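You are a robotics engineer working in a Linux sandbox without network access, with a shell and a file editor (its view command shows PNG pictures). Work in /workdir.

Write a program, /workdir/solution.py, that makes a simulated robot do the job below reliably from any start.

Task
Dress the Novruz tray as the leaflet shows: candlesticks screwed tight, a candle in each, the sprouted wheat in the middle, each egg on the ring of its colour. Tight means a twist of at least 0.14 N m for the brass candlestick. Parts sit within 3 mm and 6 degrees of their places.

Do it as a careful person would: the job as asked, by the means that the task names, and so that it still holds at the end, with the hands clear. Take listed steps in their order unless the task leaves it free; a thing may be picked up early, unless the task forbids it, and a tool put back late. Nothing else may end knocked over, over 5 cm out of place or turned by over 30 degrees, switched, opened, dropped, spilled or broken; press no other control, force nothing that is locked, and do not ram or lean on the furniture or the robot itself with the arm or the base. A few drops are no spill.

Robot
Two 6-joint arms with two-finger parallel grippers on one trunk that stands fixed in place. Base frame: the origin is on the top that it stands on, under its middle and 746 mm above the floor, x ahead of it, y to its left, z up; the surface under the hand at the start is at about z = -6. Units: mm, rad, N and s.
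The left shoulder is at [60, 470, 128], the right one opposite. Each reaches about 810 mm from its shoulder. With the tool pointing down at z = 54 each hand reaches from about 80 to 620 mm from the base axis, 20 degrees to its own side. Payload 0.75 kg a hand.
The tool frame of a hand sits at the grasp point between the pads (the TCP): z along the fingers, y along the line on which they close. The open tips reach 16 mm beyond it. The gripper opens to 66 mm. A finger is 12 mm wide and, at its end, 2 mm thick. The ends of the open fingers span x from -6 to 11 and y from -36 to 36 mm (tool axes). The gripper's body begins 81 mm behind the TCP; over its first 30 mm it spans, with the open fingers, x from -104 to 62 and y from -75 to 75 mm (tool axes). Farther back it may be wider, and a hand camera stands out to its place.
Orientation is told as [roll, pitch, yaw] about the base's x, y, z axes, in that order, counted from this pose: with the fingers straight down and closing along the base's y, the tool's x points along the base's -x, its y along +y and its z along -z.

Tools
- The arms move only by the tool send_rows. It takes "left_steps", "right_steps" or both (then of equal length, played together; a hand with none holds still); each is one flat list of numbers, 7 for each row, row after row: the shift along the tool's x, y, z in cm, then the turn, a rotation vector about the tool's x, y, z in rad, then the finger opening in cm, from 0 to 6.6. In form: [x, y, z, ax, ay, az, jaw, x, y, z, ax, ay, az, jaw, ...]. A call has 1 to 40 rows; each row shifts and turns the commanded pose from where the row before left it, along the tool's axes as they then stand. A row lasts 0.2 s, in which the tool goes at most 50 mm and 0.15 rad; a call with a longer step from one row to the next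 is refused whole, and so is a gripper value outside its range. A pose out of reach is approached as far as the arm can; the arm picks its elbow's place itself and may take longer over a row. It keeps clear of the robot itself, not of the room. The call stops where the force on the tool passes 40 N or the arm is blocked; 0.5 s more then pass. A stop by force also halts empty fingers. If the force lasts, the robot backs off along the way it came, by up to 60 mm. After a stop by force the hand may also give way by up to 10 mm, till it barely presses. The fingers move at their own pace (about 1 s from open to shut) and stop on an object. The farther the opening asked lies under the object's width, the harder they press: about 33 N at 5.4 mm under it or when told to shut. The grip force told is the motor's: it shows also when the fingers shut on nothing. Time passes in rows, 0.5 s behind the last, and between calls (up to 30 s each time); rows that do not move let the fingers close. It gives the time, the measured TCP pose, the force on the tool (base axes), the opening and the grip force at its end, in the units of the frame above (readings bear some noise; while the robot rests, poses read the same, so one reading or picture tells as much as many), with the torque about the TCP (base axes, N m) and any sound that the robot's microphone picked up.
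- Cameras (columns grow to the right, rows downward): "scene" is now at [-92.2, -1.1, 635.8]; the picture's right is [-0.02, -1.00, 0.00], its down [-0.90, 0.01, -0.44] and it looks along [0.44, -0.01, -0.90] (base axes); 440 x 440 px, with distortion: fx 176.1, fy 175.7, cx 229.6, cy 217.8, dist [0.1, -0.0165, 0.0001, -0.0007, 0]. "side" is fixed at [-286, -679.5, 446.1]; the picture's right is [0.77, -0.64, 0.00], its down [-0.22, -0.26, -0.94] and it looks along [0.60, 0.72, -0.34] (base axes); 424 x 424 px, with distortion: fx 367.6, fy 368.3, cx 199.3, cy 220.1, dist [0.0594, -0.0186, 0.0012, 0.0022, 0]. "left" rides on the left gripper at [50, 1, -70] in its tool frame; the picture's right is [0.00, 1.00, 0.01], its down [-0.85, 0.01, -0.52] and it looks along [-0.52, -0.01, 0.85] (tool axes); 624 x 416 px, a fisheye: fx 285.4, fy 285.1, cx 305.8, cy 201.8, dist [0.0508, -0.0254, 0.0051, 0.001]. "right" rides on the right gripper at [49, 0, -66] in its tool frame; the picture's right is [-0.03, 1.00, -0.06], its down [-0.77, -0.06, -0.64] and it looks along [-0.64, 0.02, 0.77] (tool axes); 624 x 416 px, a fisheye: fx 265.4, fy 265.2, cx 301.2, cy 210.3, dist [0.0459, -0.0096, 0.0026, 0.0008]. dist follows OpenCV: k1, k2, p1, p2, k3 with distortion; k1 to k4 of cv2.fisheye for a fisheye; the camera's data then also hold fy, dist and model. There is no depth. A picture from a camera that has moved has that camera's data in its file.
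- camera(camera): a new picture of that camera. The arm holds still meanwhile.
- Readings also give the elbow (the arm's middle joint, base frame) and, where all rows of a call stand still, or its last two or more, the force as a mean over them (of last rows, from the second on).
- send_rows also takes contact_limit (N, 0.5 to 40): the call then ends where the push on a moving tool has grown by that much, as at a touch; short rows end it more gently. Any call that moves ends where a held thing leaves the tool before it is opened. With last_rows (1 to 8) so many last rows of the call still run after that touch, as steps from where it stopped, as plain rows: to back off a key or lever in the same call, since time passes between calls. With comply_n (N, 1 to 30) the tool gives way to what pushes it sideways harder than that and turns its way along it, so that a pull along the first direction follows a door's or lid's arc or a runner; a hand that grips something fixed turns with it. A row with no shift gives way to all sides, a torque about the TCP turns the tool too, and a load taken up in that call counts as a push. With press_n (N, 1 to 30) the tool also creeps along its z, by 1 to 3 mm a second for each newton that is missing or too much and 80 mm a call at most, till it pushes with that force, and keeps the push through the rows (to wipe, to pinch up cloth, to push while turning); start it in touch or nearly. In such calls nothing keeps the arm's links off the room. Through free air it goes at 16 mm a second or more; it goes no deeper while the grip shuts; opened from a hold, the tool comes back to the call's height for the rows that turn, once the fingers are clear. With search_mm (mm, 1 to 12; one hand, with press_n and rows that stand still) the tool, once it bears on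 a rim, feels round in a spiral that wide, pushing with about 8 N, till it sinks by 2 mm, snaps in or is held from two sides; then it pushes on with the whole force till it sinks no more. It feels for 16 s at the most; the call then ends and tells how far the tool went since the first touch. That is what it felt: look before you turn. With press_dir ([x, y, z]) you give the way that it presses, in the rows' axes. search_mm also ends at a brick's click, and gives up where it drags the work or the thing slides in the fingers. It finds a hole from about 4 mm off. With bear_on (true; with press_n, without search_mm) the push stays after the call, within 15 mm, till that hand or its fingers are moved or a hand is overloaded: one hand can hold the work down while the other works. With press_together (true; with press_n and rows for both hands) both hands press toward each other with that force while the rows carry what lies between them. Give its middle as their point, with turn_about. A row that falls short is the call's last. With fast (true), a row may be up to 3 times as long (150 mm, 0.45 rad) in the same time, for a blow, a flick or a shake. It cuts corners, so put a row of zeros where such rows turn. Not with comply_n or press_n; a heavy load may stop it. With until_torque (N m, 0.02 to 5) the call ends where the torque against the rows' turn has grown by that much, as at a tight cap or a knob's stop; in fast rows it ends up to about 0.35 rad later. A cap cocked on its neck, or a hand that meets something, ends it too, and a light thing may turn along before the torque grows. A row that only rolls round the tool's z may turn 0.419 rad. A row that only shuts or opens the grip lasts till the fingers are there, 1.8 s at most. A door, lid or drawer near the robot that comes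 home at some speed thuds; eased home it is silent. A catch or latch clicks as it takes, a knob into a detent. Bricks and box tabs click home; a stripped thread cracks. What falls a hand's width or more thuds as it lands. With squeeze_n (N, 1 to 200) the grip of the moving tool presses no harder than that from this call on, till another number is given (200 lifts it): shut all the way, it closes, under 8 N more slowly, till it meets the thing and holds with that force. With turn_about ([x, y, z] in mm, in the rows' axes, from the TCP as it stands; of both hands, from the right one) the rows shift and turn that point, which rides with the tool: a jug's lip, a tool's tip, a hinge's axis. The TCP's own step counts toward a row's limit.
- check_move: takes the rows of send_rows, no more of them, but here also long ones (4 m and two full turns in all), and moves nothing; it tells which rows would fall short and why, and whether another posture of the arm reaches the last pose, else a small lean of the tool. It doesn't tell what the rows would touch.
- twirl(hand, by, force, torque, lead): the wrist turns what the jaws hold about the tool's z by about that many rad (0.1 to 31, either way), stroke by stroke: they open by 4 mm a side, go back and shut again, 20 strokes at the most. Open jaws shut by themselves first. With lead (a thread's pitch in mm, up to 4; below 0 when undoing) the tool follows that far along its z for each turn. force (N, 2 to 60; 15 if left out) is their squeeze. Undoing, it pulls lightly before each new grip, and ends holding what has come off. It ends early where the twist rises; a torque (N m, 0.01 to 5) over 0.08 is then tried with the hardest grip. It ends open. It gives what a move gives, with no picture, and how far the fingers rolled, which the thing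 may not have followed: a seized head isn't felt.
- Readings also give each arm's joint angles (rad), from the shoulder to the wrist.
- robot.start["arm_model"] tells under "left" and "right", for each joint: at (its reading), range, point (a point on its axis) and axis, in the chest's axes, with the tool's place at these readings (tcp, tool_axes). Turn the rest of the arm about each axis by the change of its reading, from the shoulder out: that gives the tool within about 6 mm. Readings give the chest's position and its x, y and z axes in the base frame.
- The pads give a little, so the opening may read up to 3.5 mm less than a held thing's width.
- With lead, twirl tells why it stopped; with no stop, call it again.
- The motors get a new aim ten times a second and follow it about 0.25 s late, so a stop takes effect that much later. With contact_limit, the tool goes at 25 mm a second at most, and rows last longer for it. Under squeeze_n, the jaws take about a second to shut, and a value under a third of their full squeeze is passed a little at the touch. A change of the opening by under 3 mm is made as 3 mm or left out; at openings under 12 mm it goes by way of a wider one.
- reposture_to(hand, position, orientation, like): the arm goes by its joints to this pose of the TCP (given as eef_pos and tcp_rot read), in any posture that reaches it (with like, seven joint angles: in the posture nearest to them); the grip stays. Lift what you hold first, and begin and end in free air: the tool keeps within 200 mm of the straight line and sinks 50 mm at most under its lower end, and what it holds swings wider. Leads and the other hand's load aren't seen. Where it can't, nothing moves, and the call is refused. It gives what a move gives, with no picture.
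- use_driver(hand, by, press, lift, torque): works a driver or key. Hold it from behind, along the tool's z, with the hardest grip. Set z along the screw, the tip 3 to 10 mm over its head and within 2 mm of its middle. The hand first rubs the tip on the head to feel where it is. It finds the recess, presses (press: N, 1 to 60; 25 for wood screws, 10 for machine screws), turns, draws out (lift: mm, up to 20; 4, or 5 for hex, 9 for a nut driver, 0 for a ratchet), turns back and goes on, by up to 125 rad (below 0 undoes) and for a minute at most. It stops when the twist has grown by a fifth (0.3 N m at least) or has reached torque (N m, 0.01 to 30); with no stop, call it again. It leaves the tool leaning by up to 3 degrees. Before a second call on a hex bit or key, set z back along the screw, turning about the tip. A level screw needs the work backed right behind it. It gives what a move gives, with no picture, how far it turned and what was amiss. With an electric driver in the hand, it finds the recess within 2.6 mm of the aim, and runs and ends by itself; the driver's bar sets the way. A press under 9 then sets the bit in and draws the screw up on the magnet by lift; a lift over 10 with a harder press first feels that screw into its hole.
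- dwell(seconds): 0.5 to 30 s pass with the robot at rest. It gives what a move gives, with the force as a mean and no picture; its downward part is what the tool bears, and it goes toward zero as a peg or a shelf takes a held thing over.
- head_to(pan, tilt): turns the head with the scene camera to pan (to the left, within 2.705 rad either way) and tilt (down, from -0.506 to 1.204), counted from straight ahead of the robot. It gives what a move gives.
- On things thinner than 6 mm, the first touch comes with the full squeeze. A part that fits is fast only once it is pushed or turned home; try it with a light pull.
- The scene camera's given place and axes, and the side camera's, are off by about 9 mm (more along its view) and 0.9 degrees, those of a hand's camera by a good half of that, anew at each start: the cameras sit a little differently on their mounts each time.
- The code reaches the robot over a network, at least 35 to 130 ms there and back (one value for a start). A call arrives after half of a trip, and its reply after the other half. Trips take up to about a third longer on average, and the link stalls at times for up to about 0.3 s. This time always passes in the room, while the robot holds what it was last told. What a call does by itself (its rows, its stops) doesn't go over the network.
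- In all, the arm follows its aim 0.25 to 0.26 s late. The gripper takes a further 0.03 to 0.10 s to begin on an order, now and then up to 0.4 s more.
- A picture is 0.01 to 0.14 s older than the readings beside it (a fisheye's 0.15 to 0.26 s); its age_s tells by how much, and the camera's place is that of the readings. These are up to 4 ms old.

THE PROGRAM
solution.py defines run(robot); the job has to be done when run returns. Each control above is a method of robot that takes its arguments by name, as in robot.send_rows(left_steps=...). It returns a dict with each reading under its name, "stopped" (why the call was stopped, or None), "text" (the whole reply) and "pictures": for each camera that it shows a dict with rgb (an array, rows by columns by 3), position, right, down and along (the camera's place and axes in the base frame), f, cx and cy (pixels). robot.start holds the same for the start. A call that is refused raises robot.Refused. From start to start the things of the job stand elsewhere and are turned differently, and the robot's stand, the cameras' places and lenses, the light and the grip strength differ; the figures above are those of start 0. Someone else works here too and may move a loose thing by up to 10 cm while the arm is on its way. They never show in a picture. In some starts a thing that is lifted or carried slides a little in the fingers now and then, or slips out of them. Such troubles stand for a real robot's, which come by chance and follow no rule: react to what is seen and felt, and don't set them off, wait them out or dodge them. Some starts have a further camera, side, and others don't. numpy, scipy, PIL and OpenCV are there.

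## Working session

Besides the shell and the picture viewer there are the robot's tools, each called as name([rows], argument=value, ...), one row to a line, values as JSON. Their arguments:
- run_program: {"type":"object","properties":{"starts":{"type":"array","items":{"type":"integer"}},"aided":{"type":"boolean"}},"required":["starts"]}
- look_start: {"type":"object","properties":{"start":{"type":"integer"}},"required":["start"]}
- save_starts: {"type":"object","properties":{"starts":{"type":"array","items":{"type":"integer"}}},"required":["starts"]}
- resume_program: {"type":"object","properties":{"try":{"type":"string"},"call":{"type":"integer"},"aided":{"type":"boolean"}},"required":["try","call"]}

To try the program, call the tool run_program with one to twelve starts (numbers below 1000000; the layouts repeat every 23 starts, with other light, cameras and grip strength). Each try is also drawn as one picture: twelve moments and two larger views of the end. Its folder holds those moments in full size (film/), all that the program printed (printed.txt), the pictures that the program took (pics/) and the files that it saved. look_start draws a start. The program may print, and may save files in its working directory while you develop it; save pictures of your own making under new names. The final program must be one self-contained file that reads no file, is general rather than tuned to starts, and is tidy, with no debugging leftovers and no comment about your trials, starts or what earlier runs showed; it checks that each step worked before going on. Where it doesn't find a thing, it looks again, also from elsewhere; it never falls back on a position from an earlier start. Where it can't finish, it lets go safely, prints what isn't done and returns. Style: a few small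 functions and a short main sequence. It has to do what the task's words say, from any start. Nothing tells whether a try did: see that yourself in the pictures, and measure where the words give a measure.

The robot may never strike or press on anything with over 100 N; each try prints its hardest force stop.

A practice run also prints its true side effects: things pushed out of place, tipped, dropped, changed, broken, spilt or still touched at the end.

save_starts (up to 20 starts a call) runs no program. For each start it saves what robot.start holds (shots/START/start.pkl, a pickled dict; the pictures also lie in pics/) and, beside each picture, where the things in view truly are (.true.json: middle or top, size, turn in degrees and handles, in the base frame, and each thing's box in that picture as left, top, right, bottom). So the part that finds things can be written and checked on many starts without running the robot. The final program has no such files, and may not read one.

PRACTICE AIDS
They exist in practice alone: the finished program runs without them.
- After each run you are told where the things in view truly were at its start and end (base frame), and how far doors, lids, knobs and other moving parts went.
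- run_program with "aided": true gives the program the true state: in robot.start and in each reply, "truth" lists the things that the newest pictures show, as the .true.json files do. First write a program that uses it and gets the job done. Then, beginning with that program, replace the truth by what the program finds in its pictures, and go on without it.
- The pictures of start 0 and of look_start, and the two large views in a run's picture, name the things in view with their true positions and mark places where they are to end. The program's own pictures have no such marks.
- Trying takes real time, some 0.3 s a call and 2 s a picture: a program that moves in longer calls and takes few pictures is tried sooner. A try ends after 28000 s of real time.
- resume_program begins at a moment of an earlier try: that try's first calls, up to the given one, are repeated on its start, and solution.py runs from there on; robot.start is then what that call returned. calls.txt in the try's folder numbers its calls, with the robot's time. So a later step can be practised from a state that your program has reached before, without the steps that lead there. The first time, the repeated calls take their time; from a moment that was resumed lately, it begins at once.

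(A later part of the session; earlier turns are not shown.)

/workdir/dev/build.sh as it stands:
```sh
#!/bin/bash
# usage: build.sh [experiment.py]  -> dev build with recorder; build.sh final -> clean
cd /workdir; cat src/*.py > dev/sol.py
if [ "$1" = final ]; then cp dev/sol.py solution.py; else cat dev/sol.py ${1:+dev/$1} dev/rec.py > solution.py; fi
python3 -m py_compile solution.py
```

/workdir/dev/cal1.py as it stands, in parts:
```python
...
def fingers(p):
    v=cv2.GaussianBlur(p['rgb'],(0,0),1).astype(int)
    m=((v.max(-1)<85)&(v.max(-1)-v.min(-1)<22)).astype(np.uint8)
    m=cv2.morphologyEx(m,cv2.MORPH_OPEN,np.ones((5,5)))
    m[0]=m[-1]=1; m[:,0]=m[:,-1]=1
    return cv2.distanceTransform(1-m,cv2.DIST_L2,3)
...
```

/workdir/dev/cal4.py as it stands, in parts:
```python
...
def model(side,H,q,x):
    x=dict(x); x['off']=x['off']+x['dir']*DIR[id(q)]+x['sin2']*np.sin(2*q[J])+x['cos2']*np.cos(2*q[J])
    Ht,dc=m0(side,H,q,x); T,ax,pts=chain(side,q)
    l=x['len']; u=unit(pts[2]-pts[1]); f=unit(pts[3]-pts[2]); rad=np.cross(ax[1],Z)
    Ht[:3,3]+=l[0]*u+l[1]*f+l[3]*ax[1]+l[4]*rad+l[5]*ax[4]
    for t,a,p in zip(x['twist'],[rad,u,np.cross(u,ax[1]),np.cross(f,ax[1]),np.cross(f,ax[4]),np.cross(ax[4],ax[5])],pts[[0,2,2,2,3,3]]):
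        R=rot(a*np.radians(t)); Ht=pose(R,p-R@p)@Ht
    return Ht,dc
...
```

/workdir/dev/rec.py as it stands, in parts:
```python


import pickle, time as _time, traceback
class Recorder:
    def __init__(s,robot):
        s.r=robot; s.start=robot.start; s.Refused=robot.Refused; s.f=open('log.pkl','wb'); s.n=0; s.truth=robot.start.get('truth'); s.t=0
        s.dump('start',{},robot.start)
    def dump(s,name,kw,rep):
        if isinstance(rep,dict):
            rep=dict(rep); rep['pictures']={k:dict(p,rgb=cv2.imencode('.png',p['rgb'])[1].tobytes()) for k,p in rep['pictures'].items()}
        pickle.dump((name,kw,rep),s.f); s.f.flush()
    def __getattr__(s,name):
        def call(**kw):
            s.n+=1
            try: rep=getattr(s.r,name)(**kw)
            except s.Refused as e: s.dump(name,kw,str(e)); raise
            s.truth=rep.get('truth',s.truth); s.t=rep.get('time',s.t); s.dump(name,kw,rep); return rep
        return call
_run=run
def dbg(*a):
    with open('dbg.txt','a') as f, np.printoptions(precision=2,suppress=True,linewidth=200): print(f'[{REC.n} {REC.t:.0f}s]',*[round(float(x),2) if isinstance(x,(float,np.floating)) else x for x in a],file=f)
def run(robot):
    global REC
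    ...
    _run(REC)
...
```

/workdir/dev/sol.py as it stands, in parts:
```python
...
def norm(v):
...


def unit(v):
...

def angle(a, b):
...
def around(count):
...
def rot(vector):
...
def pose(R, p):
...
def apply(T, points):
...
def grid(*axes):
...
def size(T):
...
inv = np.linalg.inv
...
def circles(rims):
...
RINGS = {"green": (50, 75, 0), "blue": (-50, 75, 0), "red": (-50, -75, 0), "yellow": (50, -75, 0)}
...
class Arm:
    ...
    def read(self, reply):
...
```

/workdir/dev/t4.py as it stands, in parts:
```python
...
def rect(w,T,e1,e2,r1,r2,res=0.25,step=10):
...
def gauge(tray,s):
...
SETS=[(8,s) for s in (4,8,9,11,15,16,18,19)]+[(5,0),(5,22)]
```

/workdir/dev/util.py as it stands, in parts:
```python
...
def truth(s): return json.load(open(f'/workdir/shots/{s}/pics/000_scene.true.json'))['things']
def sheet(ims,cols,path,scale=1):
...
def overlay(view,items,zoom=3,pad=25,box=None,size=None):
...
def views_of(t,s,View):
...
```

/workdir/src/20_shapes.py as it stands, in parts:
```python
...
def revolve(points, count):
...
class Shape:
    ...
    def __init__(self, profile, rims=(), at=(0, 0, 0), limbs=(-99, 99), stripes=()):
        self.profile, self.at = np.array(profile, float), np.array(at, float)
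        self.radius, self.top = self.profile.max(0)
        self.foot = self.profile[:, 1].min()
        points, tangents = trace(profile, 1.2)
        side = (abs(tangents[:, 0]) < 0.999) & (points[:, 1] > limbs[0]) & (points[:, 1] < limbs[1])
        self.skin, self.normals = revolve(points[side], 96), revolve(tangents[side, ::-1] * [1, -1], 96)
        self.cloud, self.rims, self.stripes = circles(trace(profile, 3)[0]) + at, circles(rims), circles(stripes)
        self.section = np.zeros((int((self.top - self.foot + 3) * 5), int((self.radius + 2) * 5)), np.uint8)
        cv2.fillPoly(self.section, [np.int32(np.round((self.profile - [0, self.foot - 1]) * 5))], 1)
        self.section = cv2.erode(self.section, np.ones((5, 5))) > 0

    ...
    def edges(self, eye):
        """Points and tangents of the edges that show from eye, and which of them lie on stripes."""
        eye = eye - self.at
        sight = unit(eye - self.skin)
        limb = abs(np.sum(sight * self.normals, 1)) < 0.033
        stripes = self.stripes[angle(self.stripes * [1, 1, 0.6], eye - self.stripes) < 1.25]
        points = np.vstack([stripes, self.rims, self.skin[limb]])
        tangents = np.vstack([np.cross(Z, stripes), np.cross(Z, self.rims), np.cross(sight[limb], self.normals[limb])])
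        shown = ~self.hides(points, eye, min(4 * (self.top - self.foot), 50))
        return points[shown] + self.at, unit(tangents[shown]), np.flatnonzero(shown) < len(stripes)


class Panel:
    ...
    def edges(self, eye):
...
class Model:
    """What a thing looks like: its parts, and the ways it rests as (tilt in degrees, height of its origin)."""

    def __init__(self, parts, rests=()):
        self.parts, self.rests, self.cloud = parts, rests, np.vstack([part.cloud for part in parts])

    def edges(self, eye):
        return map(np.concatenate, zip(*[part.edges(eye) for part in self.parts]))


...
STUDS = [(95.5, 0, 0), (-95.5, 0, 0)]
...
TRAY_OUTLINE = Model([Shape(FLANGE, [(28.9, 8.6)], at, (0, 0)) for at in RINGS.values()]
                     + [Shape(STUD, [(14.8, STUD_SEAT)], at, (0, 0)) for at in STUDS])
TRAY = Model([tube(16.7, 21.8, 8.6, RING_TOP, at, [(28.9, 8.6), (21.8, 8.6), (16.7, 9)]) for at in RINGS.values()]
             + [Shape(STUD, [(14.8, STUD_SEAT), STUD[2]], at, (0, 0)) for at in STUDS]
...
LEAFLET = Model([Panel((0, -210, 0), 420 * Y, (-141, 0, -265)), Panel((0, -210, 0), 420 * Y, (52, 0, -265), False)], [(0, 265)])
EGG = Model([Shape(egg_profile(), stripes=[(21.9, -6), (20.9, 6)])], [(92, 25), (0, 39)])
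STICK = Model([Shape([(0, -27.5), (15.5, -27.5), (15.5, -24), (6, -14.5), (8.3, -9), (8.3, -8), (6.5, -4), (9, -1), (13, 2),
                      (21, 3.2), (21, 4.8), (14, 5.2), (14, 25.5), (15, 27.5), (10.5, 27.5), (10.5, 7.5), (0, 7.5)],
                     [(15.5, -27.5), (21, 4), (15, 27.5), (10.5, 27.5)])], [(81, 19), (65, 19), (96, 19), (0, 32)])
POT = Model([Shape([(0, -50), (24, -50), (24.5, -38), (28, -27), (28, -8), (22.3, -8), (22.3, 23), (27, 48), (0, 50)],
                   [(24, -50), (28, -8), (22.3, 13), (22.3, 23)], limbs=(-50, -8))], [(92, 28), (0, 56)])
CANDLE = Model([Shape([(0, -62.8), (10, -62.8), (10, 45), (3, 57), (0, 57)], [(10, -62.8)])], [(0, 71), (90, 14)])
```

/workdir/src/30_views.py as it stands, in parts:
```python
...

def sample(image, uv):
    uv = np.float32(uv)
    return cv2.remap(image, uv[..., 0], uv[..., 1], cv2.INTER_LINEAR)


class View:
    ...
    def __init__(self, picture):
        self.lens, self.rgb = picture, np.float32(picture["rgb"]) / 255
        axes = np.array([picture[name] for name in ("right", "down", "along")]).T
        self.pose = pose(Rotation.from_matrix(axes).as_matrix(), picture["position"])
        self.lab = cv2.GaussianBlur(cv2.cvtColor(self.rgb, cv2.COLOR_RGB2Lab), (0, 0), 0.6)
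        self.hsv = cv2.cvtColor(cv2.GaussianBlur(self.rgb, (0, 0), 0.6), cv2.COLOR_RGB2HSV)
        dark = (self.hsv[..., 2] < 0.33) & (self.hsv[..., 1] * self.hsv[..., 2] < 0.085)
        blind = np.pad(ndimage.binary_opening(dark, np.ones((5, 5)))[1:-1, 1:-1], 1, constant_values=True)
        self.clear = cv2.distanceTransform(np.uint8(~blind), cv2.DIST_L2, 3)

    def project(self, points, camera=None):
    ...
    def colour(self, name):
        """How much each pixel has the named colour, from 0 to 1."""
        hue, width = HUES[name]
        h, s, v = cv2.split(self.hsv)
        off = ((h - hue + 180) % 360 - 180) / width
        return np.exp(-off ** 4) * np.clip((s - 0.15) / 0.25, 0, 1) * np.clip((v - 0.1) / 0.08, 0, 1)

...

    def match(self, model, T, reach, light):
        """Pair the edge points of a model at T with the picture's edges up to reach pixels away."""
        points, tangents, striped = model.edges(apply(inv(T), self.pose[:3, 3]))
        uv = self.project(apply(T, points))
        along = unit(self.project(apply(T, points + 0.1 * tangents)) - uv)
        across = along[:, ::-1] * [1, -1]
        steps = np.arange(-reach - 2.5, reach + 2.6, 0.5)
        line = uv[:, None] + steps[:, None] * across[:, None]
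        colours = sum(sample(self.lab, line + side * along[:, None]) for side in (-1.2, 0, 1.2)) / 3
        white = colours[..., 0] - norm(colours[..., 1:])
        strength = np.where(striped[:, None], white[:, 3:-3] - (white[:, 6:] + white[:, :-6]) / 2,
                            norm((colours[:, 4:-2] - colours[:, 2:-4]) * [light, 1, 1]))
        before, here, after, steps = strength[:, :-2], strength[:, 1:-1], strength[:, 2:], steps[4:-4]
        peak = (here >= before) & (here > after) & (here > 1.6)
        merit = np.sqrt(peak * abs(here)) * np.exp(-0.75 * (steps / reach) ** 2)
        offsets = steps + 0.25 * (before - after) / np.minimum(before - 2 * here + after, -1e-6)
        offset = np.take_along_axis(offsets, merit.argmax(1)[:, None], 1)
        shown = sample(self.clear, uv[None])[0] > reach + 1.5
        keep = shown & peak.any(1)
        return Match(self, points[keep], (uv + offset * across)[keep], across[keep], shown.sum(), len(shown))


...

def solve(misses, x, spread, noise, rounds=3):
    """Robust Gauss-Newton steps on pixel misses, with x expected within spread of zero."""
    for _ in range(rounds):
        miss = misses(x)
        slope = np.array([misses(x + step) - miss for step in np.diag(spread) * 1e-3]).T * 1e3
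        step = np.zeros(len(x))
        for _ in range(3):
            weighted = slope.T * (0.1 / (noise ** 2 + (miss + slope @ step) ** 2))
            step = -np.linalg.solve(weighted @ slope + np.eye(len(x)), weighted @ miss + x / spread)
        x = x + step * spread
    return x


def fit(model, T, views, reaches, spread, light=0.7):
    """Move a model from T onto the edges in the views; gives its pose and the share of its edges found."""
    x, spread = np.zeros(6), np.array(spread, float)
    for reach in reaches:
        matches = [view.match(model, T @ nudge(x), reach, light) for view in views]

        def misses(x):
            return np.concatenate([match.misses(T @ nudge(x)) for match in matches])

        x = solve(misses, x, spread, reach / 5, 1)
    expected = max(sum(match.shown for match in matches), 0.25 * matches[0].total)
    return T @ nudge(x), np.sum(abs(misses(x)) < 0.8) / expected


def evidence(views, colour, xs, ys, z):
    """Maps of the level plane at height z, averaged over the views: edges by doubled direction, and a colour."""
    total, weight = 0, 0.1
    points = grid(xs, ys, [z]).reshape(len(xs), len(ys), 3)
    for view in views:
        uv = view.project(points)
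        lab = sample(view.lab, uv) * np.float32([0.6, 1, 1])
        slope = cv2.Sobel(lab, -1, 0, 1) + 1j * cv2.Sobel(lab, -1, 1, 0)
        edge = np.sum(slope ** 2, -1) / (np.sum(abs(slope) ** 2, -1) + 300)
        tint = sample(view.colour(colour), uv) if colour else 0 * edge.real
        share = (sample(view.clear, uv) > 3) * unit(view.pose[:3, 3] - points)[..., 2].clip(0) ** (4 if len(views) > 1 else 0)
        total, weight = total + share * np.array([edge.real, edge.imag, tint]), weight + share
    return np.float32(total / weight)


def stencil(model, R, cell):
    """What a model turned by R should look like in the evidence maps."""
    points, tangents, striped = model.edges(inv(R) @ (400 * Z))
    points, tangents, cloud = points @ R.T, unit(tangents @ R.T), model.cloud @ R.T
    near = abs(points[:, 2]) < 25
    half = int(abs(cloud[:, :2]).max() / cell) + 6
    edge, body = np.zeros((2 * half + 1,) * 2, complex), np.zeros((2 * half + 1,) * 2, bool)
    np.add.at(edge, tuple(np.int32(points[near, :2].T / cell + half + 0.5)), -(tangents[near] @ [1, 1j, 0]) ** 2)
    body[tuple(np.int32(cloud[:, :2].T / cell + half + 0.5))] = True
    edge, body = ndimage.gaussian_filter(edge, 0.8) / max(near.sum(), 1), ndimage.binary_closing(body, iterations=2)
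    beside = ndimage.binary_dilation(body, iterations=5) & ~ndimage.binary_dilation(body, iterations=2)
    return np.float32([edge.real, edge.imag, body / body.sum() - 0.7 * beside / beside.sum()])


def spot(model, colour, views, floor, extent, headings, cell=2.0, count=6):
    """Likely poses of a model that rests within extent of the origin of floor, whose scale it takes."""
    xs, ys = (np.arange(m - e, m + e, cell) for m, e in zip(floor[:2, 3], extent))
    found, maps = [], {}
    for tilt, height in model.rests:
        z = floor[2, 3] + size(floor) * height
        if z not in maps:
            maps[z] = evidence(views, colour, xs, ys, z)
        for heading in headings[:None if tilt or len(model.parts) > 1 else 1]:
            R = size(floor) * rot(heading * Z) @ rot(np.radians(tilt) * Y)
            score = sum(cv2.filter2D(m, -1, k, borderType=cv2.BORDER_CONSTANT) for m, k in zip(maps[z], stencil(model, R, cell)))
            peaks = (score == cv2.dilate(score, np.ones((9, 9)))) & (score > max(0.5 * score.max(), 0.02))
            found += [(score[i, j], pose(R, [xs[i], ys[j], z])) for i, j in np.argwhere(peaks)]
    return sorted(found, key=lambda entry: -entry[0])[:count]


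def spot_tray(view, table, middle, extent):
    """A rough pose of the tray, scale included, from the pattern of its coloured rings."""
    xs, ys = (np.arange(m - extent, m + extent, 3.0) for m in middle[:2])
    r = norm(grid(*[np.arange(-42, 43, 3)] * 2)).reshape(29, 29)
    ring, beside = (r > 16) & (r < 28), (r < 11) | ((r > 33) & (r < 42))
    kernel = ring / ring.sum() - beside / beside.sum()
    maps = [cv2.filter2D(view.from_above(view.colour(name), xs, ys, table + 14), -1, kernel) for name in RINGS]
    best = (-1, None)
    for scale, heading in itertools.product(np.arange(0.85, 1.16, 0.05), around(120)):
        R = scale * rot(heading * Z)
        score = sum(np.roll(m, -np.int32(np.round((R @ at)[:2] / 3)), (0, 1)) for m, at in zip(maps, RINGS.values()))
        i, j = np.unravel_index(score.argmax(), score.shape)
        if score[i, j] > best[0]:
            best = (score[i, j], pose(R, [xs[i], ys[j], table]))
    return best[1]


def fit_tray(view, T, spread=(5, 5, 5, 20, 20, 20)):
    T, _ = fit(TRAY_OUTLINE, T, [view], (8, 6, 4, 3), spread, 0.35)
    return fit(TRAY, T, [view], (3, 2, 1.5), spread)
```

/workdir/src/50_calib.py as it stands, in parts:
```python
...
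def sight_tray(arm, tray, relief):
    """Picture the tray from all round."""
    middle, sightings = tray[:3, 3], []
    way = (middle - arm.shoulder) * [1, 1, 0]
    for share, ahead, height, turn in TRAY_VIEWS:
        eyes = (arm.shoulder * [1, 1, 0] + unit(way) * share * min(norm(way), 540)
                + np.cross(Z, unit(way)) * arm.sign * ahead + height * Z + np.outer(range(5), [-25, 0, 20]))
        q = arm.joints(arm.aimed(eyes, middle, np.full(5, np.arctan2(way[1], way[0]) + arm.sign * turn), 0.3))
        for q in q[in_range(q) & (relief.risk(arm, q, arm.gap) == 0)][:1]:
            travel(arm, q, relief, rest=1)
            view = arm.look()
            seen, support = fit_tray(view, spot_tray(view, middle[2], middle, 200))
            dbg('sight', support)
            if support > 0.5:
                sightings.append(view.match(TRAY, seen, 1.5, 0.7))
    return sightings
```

View /workdir/v/a.png

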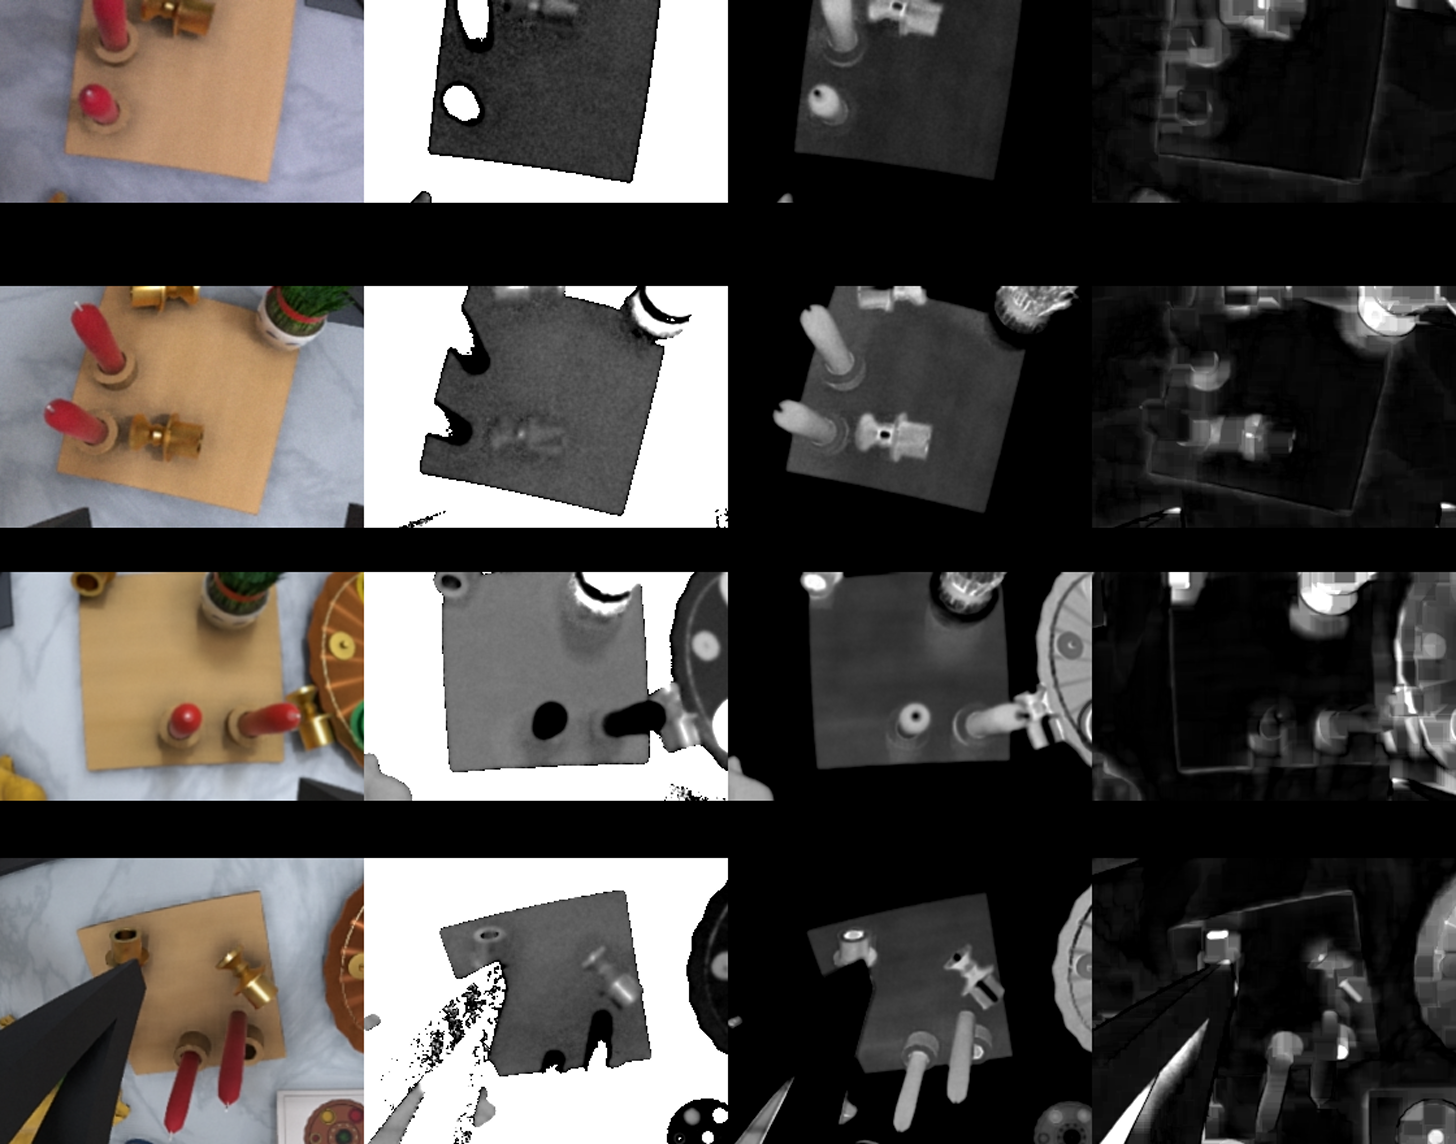

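```bash
cd /workdir; python3 - <<'E'
p='/workdir/src/30_views.py'; s=open(p).read()
a=s.index('HUES ='); b=s.index('def sample')
s=s[:a]+'''# Hue, its tolerance and the least saturation.
HUES = {"red": (356, 13, 0.15), "yellow": (49, 12, 0.15), "green": (135, 40, 0.15), "blue": (226, 22, 0.15),
        "brass": (39, 11, 0.48), "grass": (110, 45, 0.15)}


'''+s[b:]
s=s.replace("hue, width = HUES[name]","hue, width, pale = HUES[name]").replace("(s - 0.15) / 0.25","(s - pale) / 0.25").replace("np.clip((v - 0.1) / 0.08, 0, 1)","np.clip((v * s - 0.04) / 0.04, 0, 1)")
s=s.replace('''        self.lab = cv2.GaussianBlur(cv2.cvtColor(self.rgb, cv2.COLOR_RGB2Lab), (0, 0), 0.6)
        self.hsv = cv2.cvtColor(cv2.GaussianBlur(self.rgb, (0, 0), 0.6), cv2.COLOR_RGB2HSV)
        dark = (self.hsv[..., 2] < 0.33) & (self.hsv[..., 1] * self.hsv[..., 2] < 0.085)
''','''        self.hsv = h, s, v = cv2.split(cv2.cvtColor(cv2.GaussianBlur(self.rgb, (0, 0), 0.6), cv2.COLOR_RGB2HSV))
        lab = cv2.GaussianBlur(cv2.cvtColor(self.rgb, cv2.COLOR_RGB2Lab), (0, 0), 0.6)
        self.channels = np.dstack([lab, 100 * s * v / (v + 0.03)])
        dark = (v < 0.33) & (s * v < 0.085) & ((s < 0.4) | (s * v < 0.04))
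''').replace("h, s, v = cv2.split(self.hsv)","h, s, v = self.hsv").replace("self.lab","self.channels")
s=s.replace("def match(self, model, T, reach, light)","def match(self, model, T, reach)").replace("* [light, 1, 1]","* model.weights").replace(", spread, light=0.7)",", spread)").replace("reach, light)","reach)").replace("spread, 0.35)","spread)")
s=s.replace("np.float32([0.6, 1, 1])","np.float32([0.5, 0.7, 0.7, 0.7])").replace("lab = sample(self","shades = sample(self").replace("lab = sample(view","shades = sample(view").replace("Sobel(lab","Sobel(shades")
s=s.replace('''    body[tuple(np.int32(cloud[:, :2].T / cell + half + 0.5))] = True
''','''    body[tuple(np.int32(cloud[model.cloud[:, 2] > model.plain, :2].T / cell + half + 0.5))] = True
''')
s=s.replace("x = solve(misses, x, spread, reach / 5, 1)","x = solve(misses, x, spread, reach / 5, 1, 1.0)").replace("noise, rounds=3):","noise, rounds, trust=0.1):").replace("(0.1 / (noise","(trust / (noise")
a=s.index('def spot(');b=s.index('def spot_tray')
s=s[:a]+'''def spot(model, colour, views, floor, extent, headings, cell):
    """Scored poses of a model that rests within extent of the origin of floor, whose scale it takes; best first."""
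    xs, ys = (np.arange(m - e, m + e, cell) for m, e in zip(floor[:2, 3], extent))
    found, maps = [], {}
    for tilt, height in model.rests:
        z = floor[2, 3] + size(floor) * height
        if z not in maps:
            maps[z] = evidence(views, colour, xs, ys, z)
        for heading in headings[:None if tilt or len(model.parts) > 1 else 1]:
            R = size(floor) * rot(heading * Z) @ rot(np.radians(tilt) * Y)
            score = sum(cv2.filter2D(m, -1, k, borderType=cv2.BORDER_CONSTANT) for m, k in zip(maps[z], stencil(model, R, cell)))
            peaks = (score == cv2.dilate(score, np.ones((9, 9)))) & (score > max(0.5 * score.max(), 0.02))
            found += [(score[i, j], pose(R, [xs[i], ys[j], z])) for i, j in np.argwhere(peaks)]
    return sorted(found, key=lambda entry: -entry[0])


def distinct(found, places, turns):
    """The best few turns at each of the best few places among scored poses."""
    groups = []
    for score, T in found:
        group = next((group for group in groups if norm(group[0][1][:2, 3] - T[:2, 3]) < 22), [])
        if not group and len(groups) < places:
            groups.append(group)
        if len(group) < turns and all(norm(T[:3, 2] - other[:3, 2]) + norm(T[:3, 1] - other[:3, 1]) > 0.6 for _, other in group):
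            group.append((score, T))
    return groups


def best_views(views, point, count):
    """The views that show a point best: near, from above and clear of the fingers."""
    def worth(view):
        ray = view.pose[:3, 3] - point
        return min(sample(view.clear, view.project(point)[None, None]).item(), 25) * ray[2] / norm(ray) ** 2

    return sorted(views, key=worth, reverse=True)[:count]


'''+s[b:]
open(p,'w').write(s)
p='/workdir/src/20_shapes.py'; s=open(p).read()
s=s.replace('''    """What a thing looks like: its parts, and the ways it rests as (tilt in degrees, height of its origin)."""

    def __init__(self, parts, rests=()):
        self.parts, self.rests, self.cloud = parts, rests, np.vstack([part.cloud for part in parts])
''','''    """What a thing looks like.

    rests: the ways it rests, as (tilt in degrees, height of its origin). weights: how much lightness, the two
    colour axes and saturation tell of its edges. plain: the height below which it lacks its colour.
    """

    def __init__(self, parts, rests=(), weights=(0.7, 1, 1, 0), plain=-999):
        self.parts, self.rests, self.weights, self.plain = parts, rests, weights, plain
        self.cloud = np.vstack([part.cloud for part in parts])
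''')
s=s.replace("for at in STUDS])\nTRAY =","for at in STUDS], (), (0.35, 1, 1, 0))\nTRAY =")
s=s.replace("[(92, 25), (0, 39)])","[(92, 25), (0, 39)], (0.2, 1, 1, 0.3))").replace("(0, 32)])","(0, 32)], (0.3, 0.3, 0.3, 1))").replace("(0, 56)])","(0, 56)], (0.6, 1, 1, 0.3), -8)").replace("(90, 14)])","(90, 14)], (0.2, 1, 1, 0.3))")
open(p,'w').write(s)
E
sed -i 's/seen, 1.5, 0.7)/seen, 1.5)/' src/50_calib.py
dev/build.sh; cd dev; cat > t13.py <<'E'
from t4 import *
import time
K=[('stick',STICK,'brass'),('pot of',POT,'grass'),('novruz candle',CANDLE,'red')]
for r,s in SETS:
    out,V=views_of(r,s,View); tray=out['tray']; G=gauge(tray,s); W=[w for w in V if w.tag in('survey','tray')]; o=f'{s}: '; t0=time.time()
    for n,m,c in K:
        C=np.array([apply(G,np.array(t['centre'])) for t in truth(s) if n in t['name']]); sg=np.sign(C[0,1])
        H=spot(m,c,[w for w in W if w.pose[1,3]*sg>-50],pose(tray[:3,:3],[300,sg*280,tray[2,3]]),(300,300),around(24),2.); o+=' | '+n[:6]+':'
        for g in distinct(H,len(C)+2,4):
            T,q=max([fit(m,T,best_views(W,T[:3,3],4),(4,3,2,2),(10,10,1e-3,5,5,5)) for sc,T in g],key=lambda f:f[1]); d=norm(C-T[:3,3]).min()
            o+=' '+('*%.0f*'%d if d<12 else '')+'%.0f/%.0f'%(g[0][0]*100,q*100)
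    print(o,round(time.time()-t0,1))
E
python3 t13.py
```

```text
Traceback (most recent call last):
  File "/workdir/dev/t13.py", line 8, in <module>
    H=spot(m,c,[w for w in W if w.pose[1,3]*sg>-50],pose(tray[:3,:3],[300,sg*280,tray[2,3]]),(300,300),around(24),2.); o+=' | '+n[:6]+':'
  File "/workdir/dev/sol.py", line 354, in spot
    maps[z] = evidence(views, colour, xs, ys, z)
              ~~~~~~~~^^^^^^^^^^^^^^^^^^^^^^^^^^
  File "/workdir/dev/sol.py", line 324, in evidence
    shades = sample(view.lab, uv) * np.float32([0.5, 0.7, 0.7, 0.7])
                    ^^^^^^^^
AttributeError: 'View' object has no attribute 'lab'
```

```bash
cd /workdir; sed -i 's/view\.lab/view.channels/' src/30_views.py; dev/build.sh; cd dev; python3 t13.py
```

```text
4:  | stick: *5*80/45 66/46 *8*63/56 53/36 | pot of: *5*75/67 54/30 50/24 | novruz: *6*70/77 57/24 *5*54/55 46/29 5.0
8:  | stick: 70/33 68/40 68/25 67/30 | pot of: *2*58/44 51/25 45/25 | novruz: *5*70/75 *3*69/64 57/31 45/30 5.9Traceback (most recent call last):
  File "/workdir/dev/t13.py", line 10, in <module>
    T,q=max([fit(m,T,best_views(W,T[:3,3],4),(4,3,2,2),(10,10,1e-3,5,5,5)) for sc,T in g],key=lambda f:f[1]); d=norm(C-T[:3,3]).min()
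             ~~~^^^^^^^^^^^^^^^^^^^^^^^^^^^^^^^^^^^^^^^^^^^^^^^^^^^^^^^^^^
  File "/workdir/dev/sol.py", line 308, in fit
    matches = [view.match(model, T @ nudge(x), reach) for view in views]
               ~~~~~~~~~~^^^^^^^^^^^^^^^^^^^^^^^^^^^^
  File "/workdir/dev/sol.py", line 266, in match
    colours = sum(sample(self.channels, line + side * along[:, None]) for side in (-1.2, 0, 1.2)) / 3
              ~~~^^^^^^^^^^^^^^^^^^^^^^^^^^^^^^^^^^^^^^^^^^^^^^^^^^^^^^^^^^^^^^^^^^^^^^^^^^^^^^^^
  File "/workdir/dev/sol.py", line 266, in <genexpr>
    colours = sum(sample(self.channels, line + side * along[:, None]) for side in (-1.2, 0, 1.2)) / 3
                  ~~~~~~^^^^^^^^^^^^^^^^^^^^^^^^^^^^^^^^^^^^^^^^^^^^^
  File "/workdir/dev/sol.py", line 214, in sample
    return cv2.remap(image, uv[..., 0], uv[..., 1], cv2.INTER_LINEAR)
           ~~~~~~~~~^^^^^^^^^^^^^^^^^^^^^^^^^^^^^^^^^^^^^^^^^^^^^^^^^
cv2.error: OpenCV(4.12.0) /io/opencv/modules/imgproc/src/imgwarp.cpp:1703: error: (-215:Assertion failed) !_map1.empty() in function 'remap'
```

```bash
cd /workdir/dev; cat > t15.py <<'E'
from t4 import *
np.set_printoptions(precision=2)
def hs(c): h=cv2.cvtColor(np.float32(c)[None,None],cv2.COLOR_RGB2HSV)[0,0]; return '%3.0f/%2.0f'%(h[0],h[1]*100)
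for r,s in SETS:
    out,V=views_of(r,s,View); tray=out['tray']; G=gauge(tray,s); W=[w for w in V if w.tag=='tray' and w.d['side']=='right']
    def col(P): return np.median(np.vstack([sample(w.rgb,w.project(P)[None])[0][sample(w.clear,w.project(P)[None])[0]>3] for w in W]),0)
    cen=lambda n:np.array([apply(G,np.array(t['centre'])) for t in truth(s) if n in t['name']])
    w=W[1]; m=(w.hsv[1]<.3)&(w.hsv[2]>.3); g=np.median(w.rgb[m]/w.rgb[m].mean(1)[:,None],0)
    lf=col(cen('leaflet')+grid([-78],np.arange(-200,200,5),[-100]))
    C=[col((cen('stick')[:,None]+grid([-6,0,6],[-6,0,6],[0])).reshape(-1,3)),col(cen('board')+grid([-40,0,40],[-40,0,40],[-8])),col(apply(tray,circles([(50,8)]))),col(apply(tray,circles([(9,10)])+STUDS[0]))]+[col(apply(tray,circles([(19,20)])+a)) for a in RINGS.values()]
    print('%2d'%s,g,*[hs(c) for c in C[:3]],'|',*[hs(c/g) for c in C])
E
python3 t15.py
```

```text
 4 [0.91 1.02 1.07]  37/74  41/39  24/60 |  32/78  33/48  21/66  36/60 118/43 228/56   2/73  42/77
 8 [0.96 0.96 1.08]  29/77  26/45  16/61 |  30/80  30/51  19/65  35/62 115/55 230/55 359/69  41/71
 9 [0.96 0.99 1.05]  32/81  31/49  19/64 |  31/82  31/53  20/67  36/63 121/46 227/60 359/75  43/81
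11 [0.92 1.02 1.06]  36/67  32/49  15/65 |  31/72  27/56  14/70  31/63 116/57 231/59 354/77  36/76
15 [0.99 1.02 0.99]  36/78  31/56  20/66 |  34/78  29/57  18/66  37/54 118/49 228/55 357/69  40/69
16 [0.99 1.   1.01]  38/77  34/56  23/79 |  37/78  34/57  23/79  40/69 129/64 233/60   4/82  45/80
18 [0.99 1.   1.01]  35/86  38/47  28/69 |  34/87  37/48  27/70  43/61 128/52 235/57   8/78  49/73
19 [0.95 0.99 1.06]  31/66  30/51  18/63 |  30/70  29/56  19/67  33/64 110/58 240/44 356/75  40/77
 0 [1.01 0.99 1.  ]  34/68  32/47  22/67 |  35/68  33/47  22/67  39/62 130/54 232/59   2/70  47/72
22 [0.96 1.04 1.  ]  24/77  36/53  20/65 |  22/78  31/55  17/67  35/59 119/53 232/58 358/73  38/75
```

```bash
cd /workdir; python3 - <<'E'
p='/workdir/src/30_views.py'; s=open(p).read()
s=s.replace('"red": (356, 13, 0.15), "yellow": (49, 12, 0.15), "green": (135, 40, 0.15), "blue": (226, 22, 0.15)','"red": (357, 15, 0.2), "yellow": (48, 13, 0.4), "green": (130, 40, 0.15), "blue": (228, 24, 0.25)').replace('(39, 11, 0.48)','(35, 11, 0.48)')
s=s.replace('''    return np.float32(total / weight)
''','''    return np.float32(total / weight)


def broad(image, cell):
    """What is left of a map without the patches that are small enough to be things of the job."""
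    return cv2.morphologyEx(image, cv2.MORPH_OPEN, cv2.getStructuringElement(cv2.MORPH_ELLIPSE, (int(38 / cell) * 2 + 1,) * 2))
''').replace('''            maps[z] = evidence(views, colour, xs, ys, z)
''','''            maps[z] = evidence(views, colour, xs, ys, z)
            maps[z][2] -= broad(maps[z][2], cell)
''')
open(p,'w').write(s)
p='/workdir/src/20_shapes.py'; s=open(p).read()
a=s.index('        side = (abs('); b=s.index('        self.cloud, self.rims')
s=s[:a]+'''        side = (abs(tangents[:, 0]) < 0.95) & (points[:, 1] > limbs[0]) & (points[:, 1] < limbs[1])
        self.skin, self.normals = revolve(points[side], 64), revolve(tangents[side, ::-1] * [1, -1], 64)
        index = np.arange(len(self.skin)).reshape(-1, 64)
        pairs = np.r_[np.c_[index.ravel(), np.roll(index, 1, 1).ravel()], np.c_[index[:-1].ravel(), index[1:].ravel()]]
        self.pairs = pairs[angle(*self.normals[pairs.T]) < 0.3].T
'''+s[b:]
a=s.index('        sight = unit(eye - self.skin)'); b=s.index('        shown = ~self.hides')
s=s[:a]+'''        facing = np.sum((eye - self.skin) * self.normals, 1)
        a, b = self.pairs[:, facing[self.pairs].prod(0) < 0]
        limb = self.skin[a] + (self.skin[b] - self.skin[a]) * (facing[a] / (facing[a] - facing[b]))[:, None]
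        stripes = self.stripes[angle(self.stripes * [1, 1, 0.6], eye - self.stripes) < 1.25]
        points = np.vstack([stripes, self.rims, limb])
        tangents = np.vstack([np.cross(Z, stripes), np.cross(Z, self.rims), np.cross(eye - limb, self.normals[a])])
'''+s[b:]
s=s.replace("[(10, -62.8)])]","[(10, -62.8), (3, 57)])]")
open(p,'w').write(s)
E
dev/build.sh; cd dev; sed -i "s/'\*%.0f\*'%d if d<12/'*%.0f,%.0f,%.0f*'%tuple(T[:3,3]-C[norm(C-T[:3,3]).argmin()]) if d<15/" t13.py; python3 t13.py
```

```text
4:  | stick: *4,-2,-0*75/46 67/37 64/35 *3,-0,-10*62/54 | pot of: *2,-3,-2*75/61 54/29 50/23 | novruz: *2,-0,6*72/58 *2,-1,4*61/52 57/22 43/28 4.7
8:  | stick: 71/27 *-1,-1,-1*67/44 65/30 60/30 | pot of: *1,0,-2*58/43 51/26 45/24 | novruz: *-1,0,6*70/58 *-2,-0,-1*69/59 56/29 46/30 5.5Traceback (most recent call last):
  File "/workdir/dev/t13.py", line 10, in <module>
    T,q=max([fit(m,T,best_views(W,T[:3,3],4),(4,3,2,2),(10,10,1e-3,5,5,5)) for sc,T in g],key=lambda f:f[1]); d=norm(C-T[:3,3]).min()
             ~~~^^^^^^^^^^^^^^^^^^^^^^^^^^^^^^^^^^^^^^^^^^^^^^^^^^^^^^^^^^
  File "/workdir/dev/sol.py", line 312, in fit
    matches = [view.match(model, T @ nudge(x), reach) for view in views]
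               ~~~~~~~~~~^^^^^^^^^^^^^^^^^^^^^^^^^^^^
  File "/workdir/dev/sol.py", line 270, in match
    colours = sum(sample(self.channels, line + side * along[:, None]) for side in (-1.2, 0, 1.2)) / 3
              ~~~^^^^^^^^^^^^^^^^^^^^^^^^^^^^^^^^^^^^^^^^^^^^^^^^^^^^^^^^^^^^^^^^^^^^^^^^^^^^^^^^
  File "/workdir/dev/sol.py", line 270, in <genexpr>
    colours = sum(sample(self.channels, line + side * along[:, None]) for side in (-1.2, 0, 1.2)) / 3
                  ~~~~~~^^^^^^^^^^^^^^^^^^^^^^^^^^^^^^^^^^^^^^^^^^^^^
  File "/workdir/dev/sol.py", line 218, in sample
    return cv2.remap(image, uv[..., 0], uv[..., 1], cv2.INTER_LINEAR)
           ~~~~~~~~~^^^^^^^^^^^^^^^^^^^^^^^^^^^^^^^^^^^^^^^^^^^^^^^^^
cv2.error: OpenCV(4.12.0) /io/opencv/modules/imgproc/src/imgwarp.cpp:1703: error: (-215:Assertion failed) !_map1.empty() in function 'remap'
```

```bash
cd /workdir; python3 - <<'E'
p='/workdir/src/20_shapes.py'; s=open(p).read()
s=s.replace("[(10, -62.8), (3, 57)])]","[(10, -62.8)])]")
open(p,'w').write(s)
p='/workdir/src/30_views.py'; s=open(p).read()
s=s.replace('''    uv = np.float32(uv)
''','''    if not uv.size:
        return np.zeros(uv.shape[:2] + image.shape[2:])
    uv = np.float32(uv)
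''')
open(p,'w').write(s)
E
dev/build.sh; cd dev; cat >> t4.py <<'E'
def show(m,T,w,size=260,reach=2):
    M=w.match(m,T,reach); P,_,_=m.edges(apply(inv(T),w.pose[:3,3]))
    return overlay(w,[(w.project(apply(T,P)),(0,255,255)),(M.targets,(255,0,255))],size=size,pad=8)
def side(w,T,hw,hh,res):
    e=apply(inv(T),w.pose[:3,3]); return rect(w,T,unit(np.cross(Z,e)),Z,(-hw,hw),(-hh,hh),res,5)
E
cat > t16.py <<'E'
from t4 import *
import time,sys
K={'yellow dyed':(EGG,'yellow'),'blue dyed':(EGG,'blue'),'stick':(STICK,'brass'),'pot of':(POT,'grass')}
F=[]; ims=[]
for r,s in SETS[:8]:
    out,V=views_of(r,s,View); tray=out['tray']; G=gauge(tray,s)
    for n in K:
      if sys.argv[1] in n:
        W=[w for w in V if n in w.tag]; m,c=K[n]
        for i,t in enumerate([t for t in truth(s) if n in t['name']]):
            C=apply(G,np.array(t['centre'])); vs=W[2*i:2*i+2]; t0=time.time()
            if not vs: continue
            g=distinct(spot(m,c,vs,pose(tray[:3,:3],[*C[:2],tray[2,3]]),(70,70),around(36),1.5),1,6)[0]
            R=sorted([fit(m,T,vs,(6,4,3,2,2),(10,10,1e-3,5,5,5)) for sc,T in g],key=lambda f:-f[1]); T,q=R[0]
            print(s,n,T[:3,3]-C,np.degrees(angle(T[:3,2],Z)).round(1),t['tilt'],'%.2f %.2f'%(g[0][0],q),['%.2f'%q2 for T2,q2 in R if angle(T2[:3,2],T[:3,2])>.15][:1],round(time.time()-t0,1))
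            F.append((s,T,[V.index(w) for w in vs])); ims+=[show(m,T,vs[0])]
pickle.dump(F,open(sys.argv[1]+'.pkl','wb')); sheet(ims,6,'a.png')
E
python3 t16.py stick
```

```text
4 stick [ 4.34 -0.78 -1.07] 80.0 78 0.64 0.71 ['0.38'] 0.6
4 stick [ 7.06 -1.88 -1.  ] 83.3 81 0.76 0.72 ['0.48'] 0.6
8 stick [-1.85  0.61 -2.76] 76.4 81 0.72 0.52 ['0.49'] 0.7
8 stick [ 0.56 -0.86 -0.26] 73.1 78 0.81 0.52 ['0.42'] 0.7
9 stick [ 1.12 -0.25 -1.98] 83.3 81 0.92 0.68 ['0.38'] 0.7
9 stick [ 0.47 -0.   -5.42] 87.4 81 0.81 0.59 ['0.39'] 0.7
11 stick [ 0.01 -2.31 -1.63] 95.7 96 0.81 0.71 ['0.43'] 0.7
11 stick [-1.71 -0.96 -0.97] 81.7 80 0.75 0.67 ['0.51'] 0.7
15 stick [-2.29  1.49  1.56] 76.8 81 1.03 0.68 ['0.23'] 0.7
15 stick [-1.31 -1.01 -1.1 ] 81.5 81 0.89 0.73 ['0.39'] 0.6
16 stick [-3.11 -0.78  0.14] 66.9 65 0.88 0.71 ['0.36'] 0.7
16 stick [-1.88  1.35 -5.21] 68.7 65 0.88 0.45 ['0.27'] 0.7
18 stick [0.42 1.19 2.59] 74.7 81 0.80 0.52 ['0.46'] 0.6
18 stick [ 1.6  -0.79 -0.99] 65.3 65 0.81 0.56 ['0.37'] 0.7
19 stick [-0.24 -0.88 -1.42] 81.0 81 0.68 0.68 ['0.58'] 0.7
19 stick [ 0.03  0.37 -0.63] 97.6 96 0.65 0.61 ['0.47'] 0.7
```

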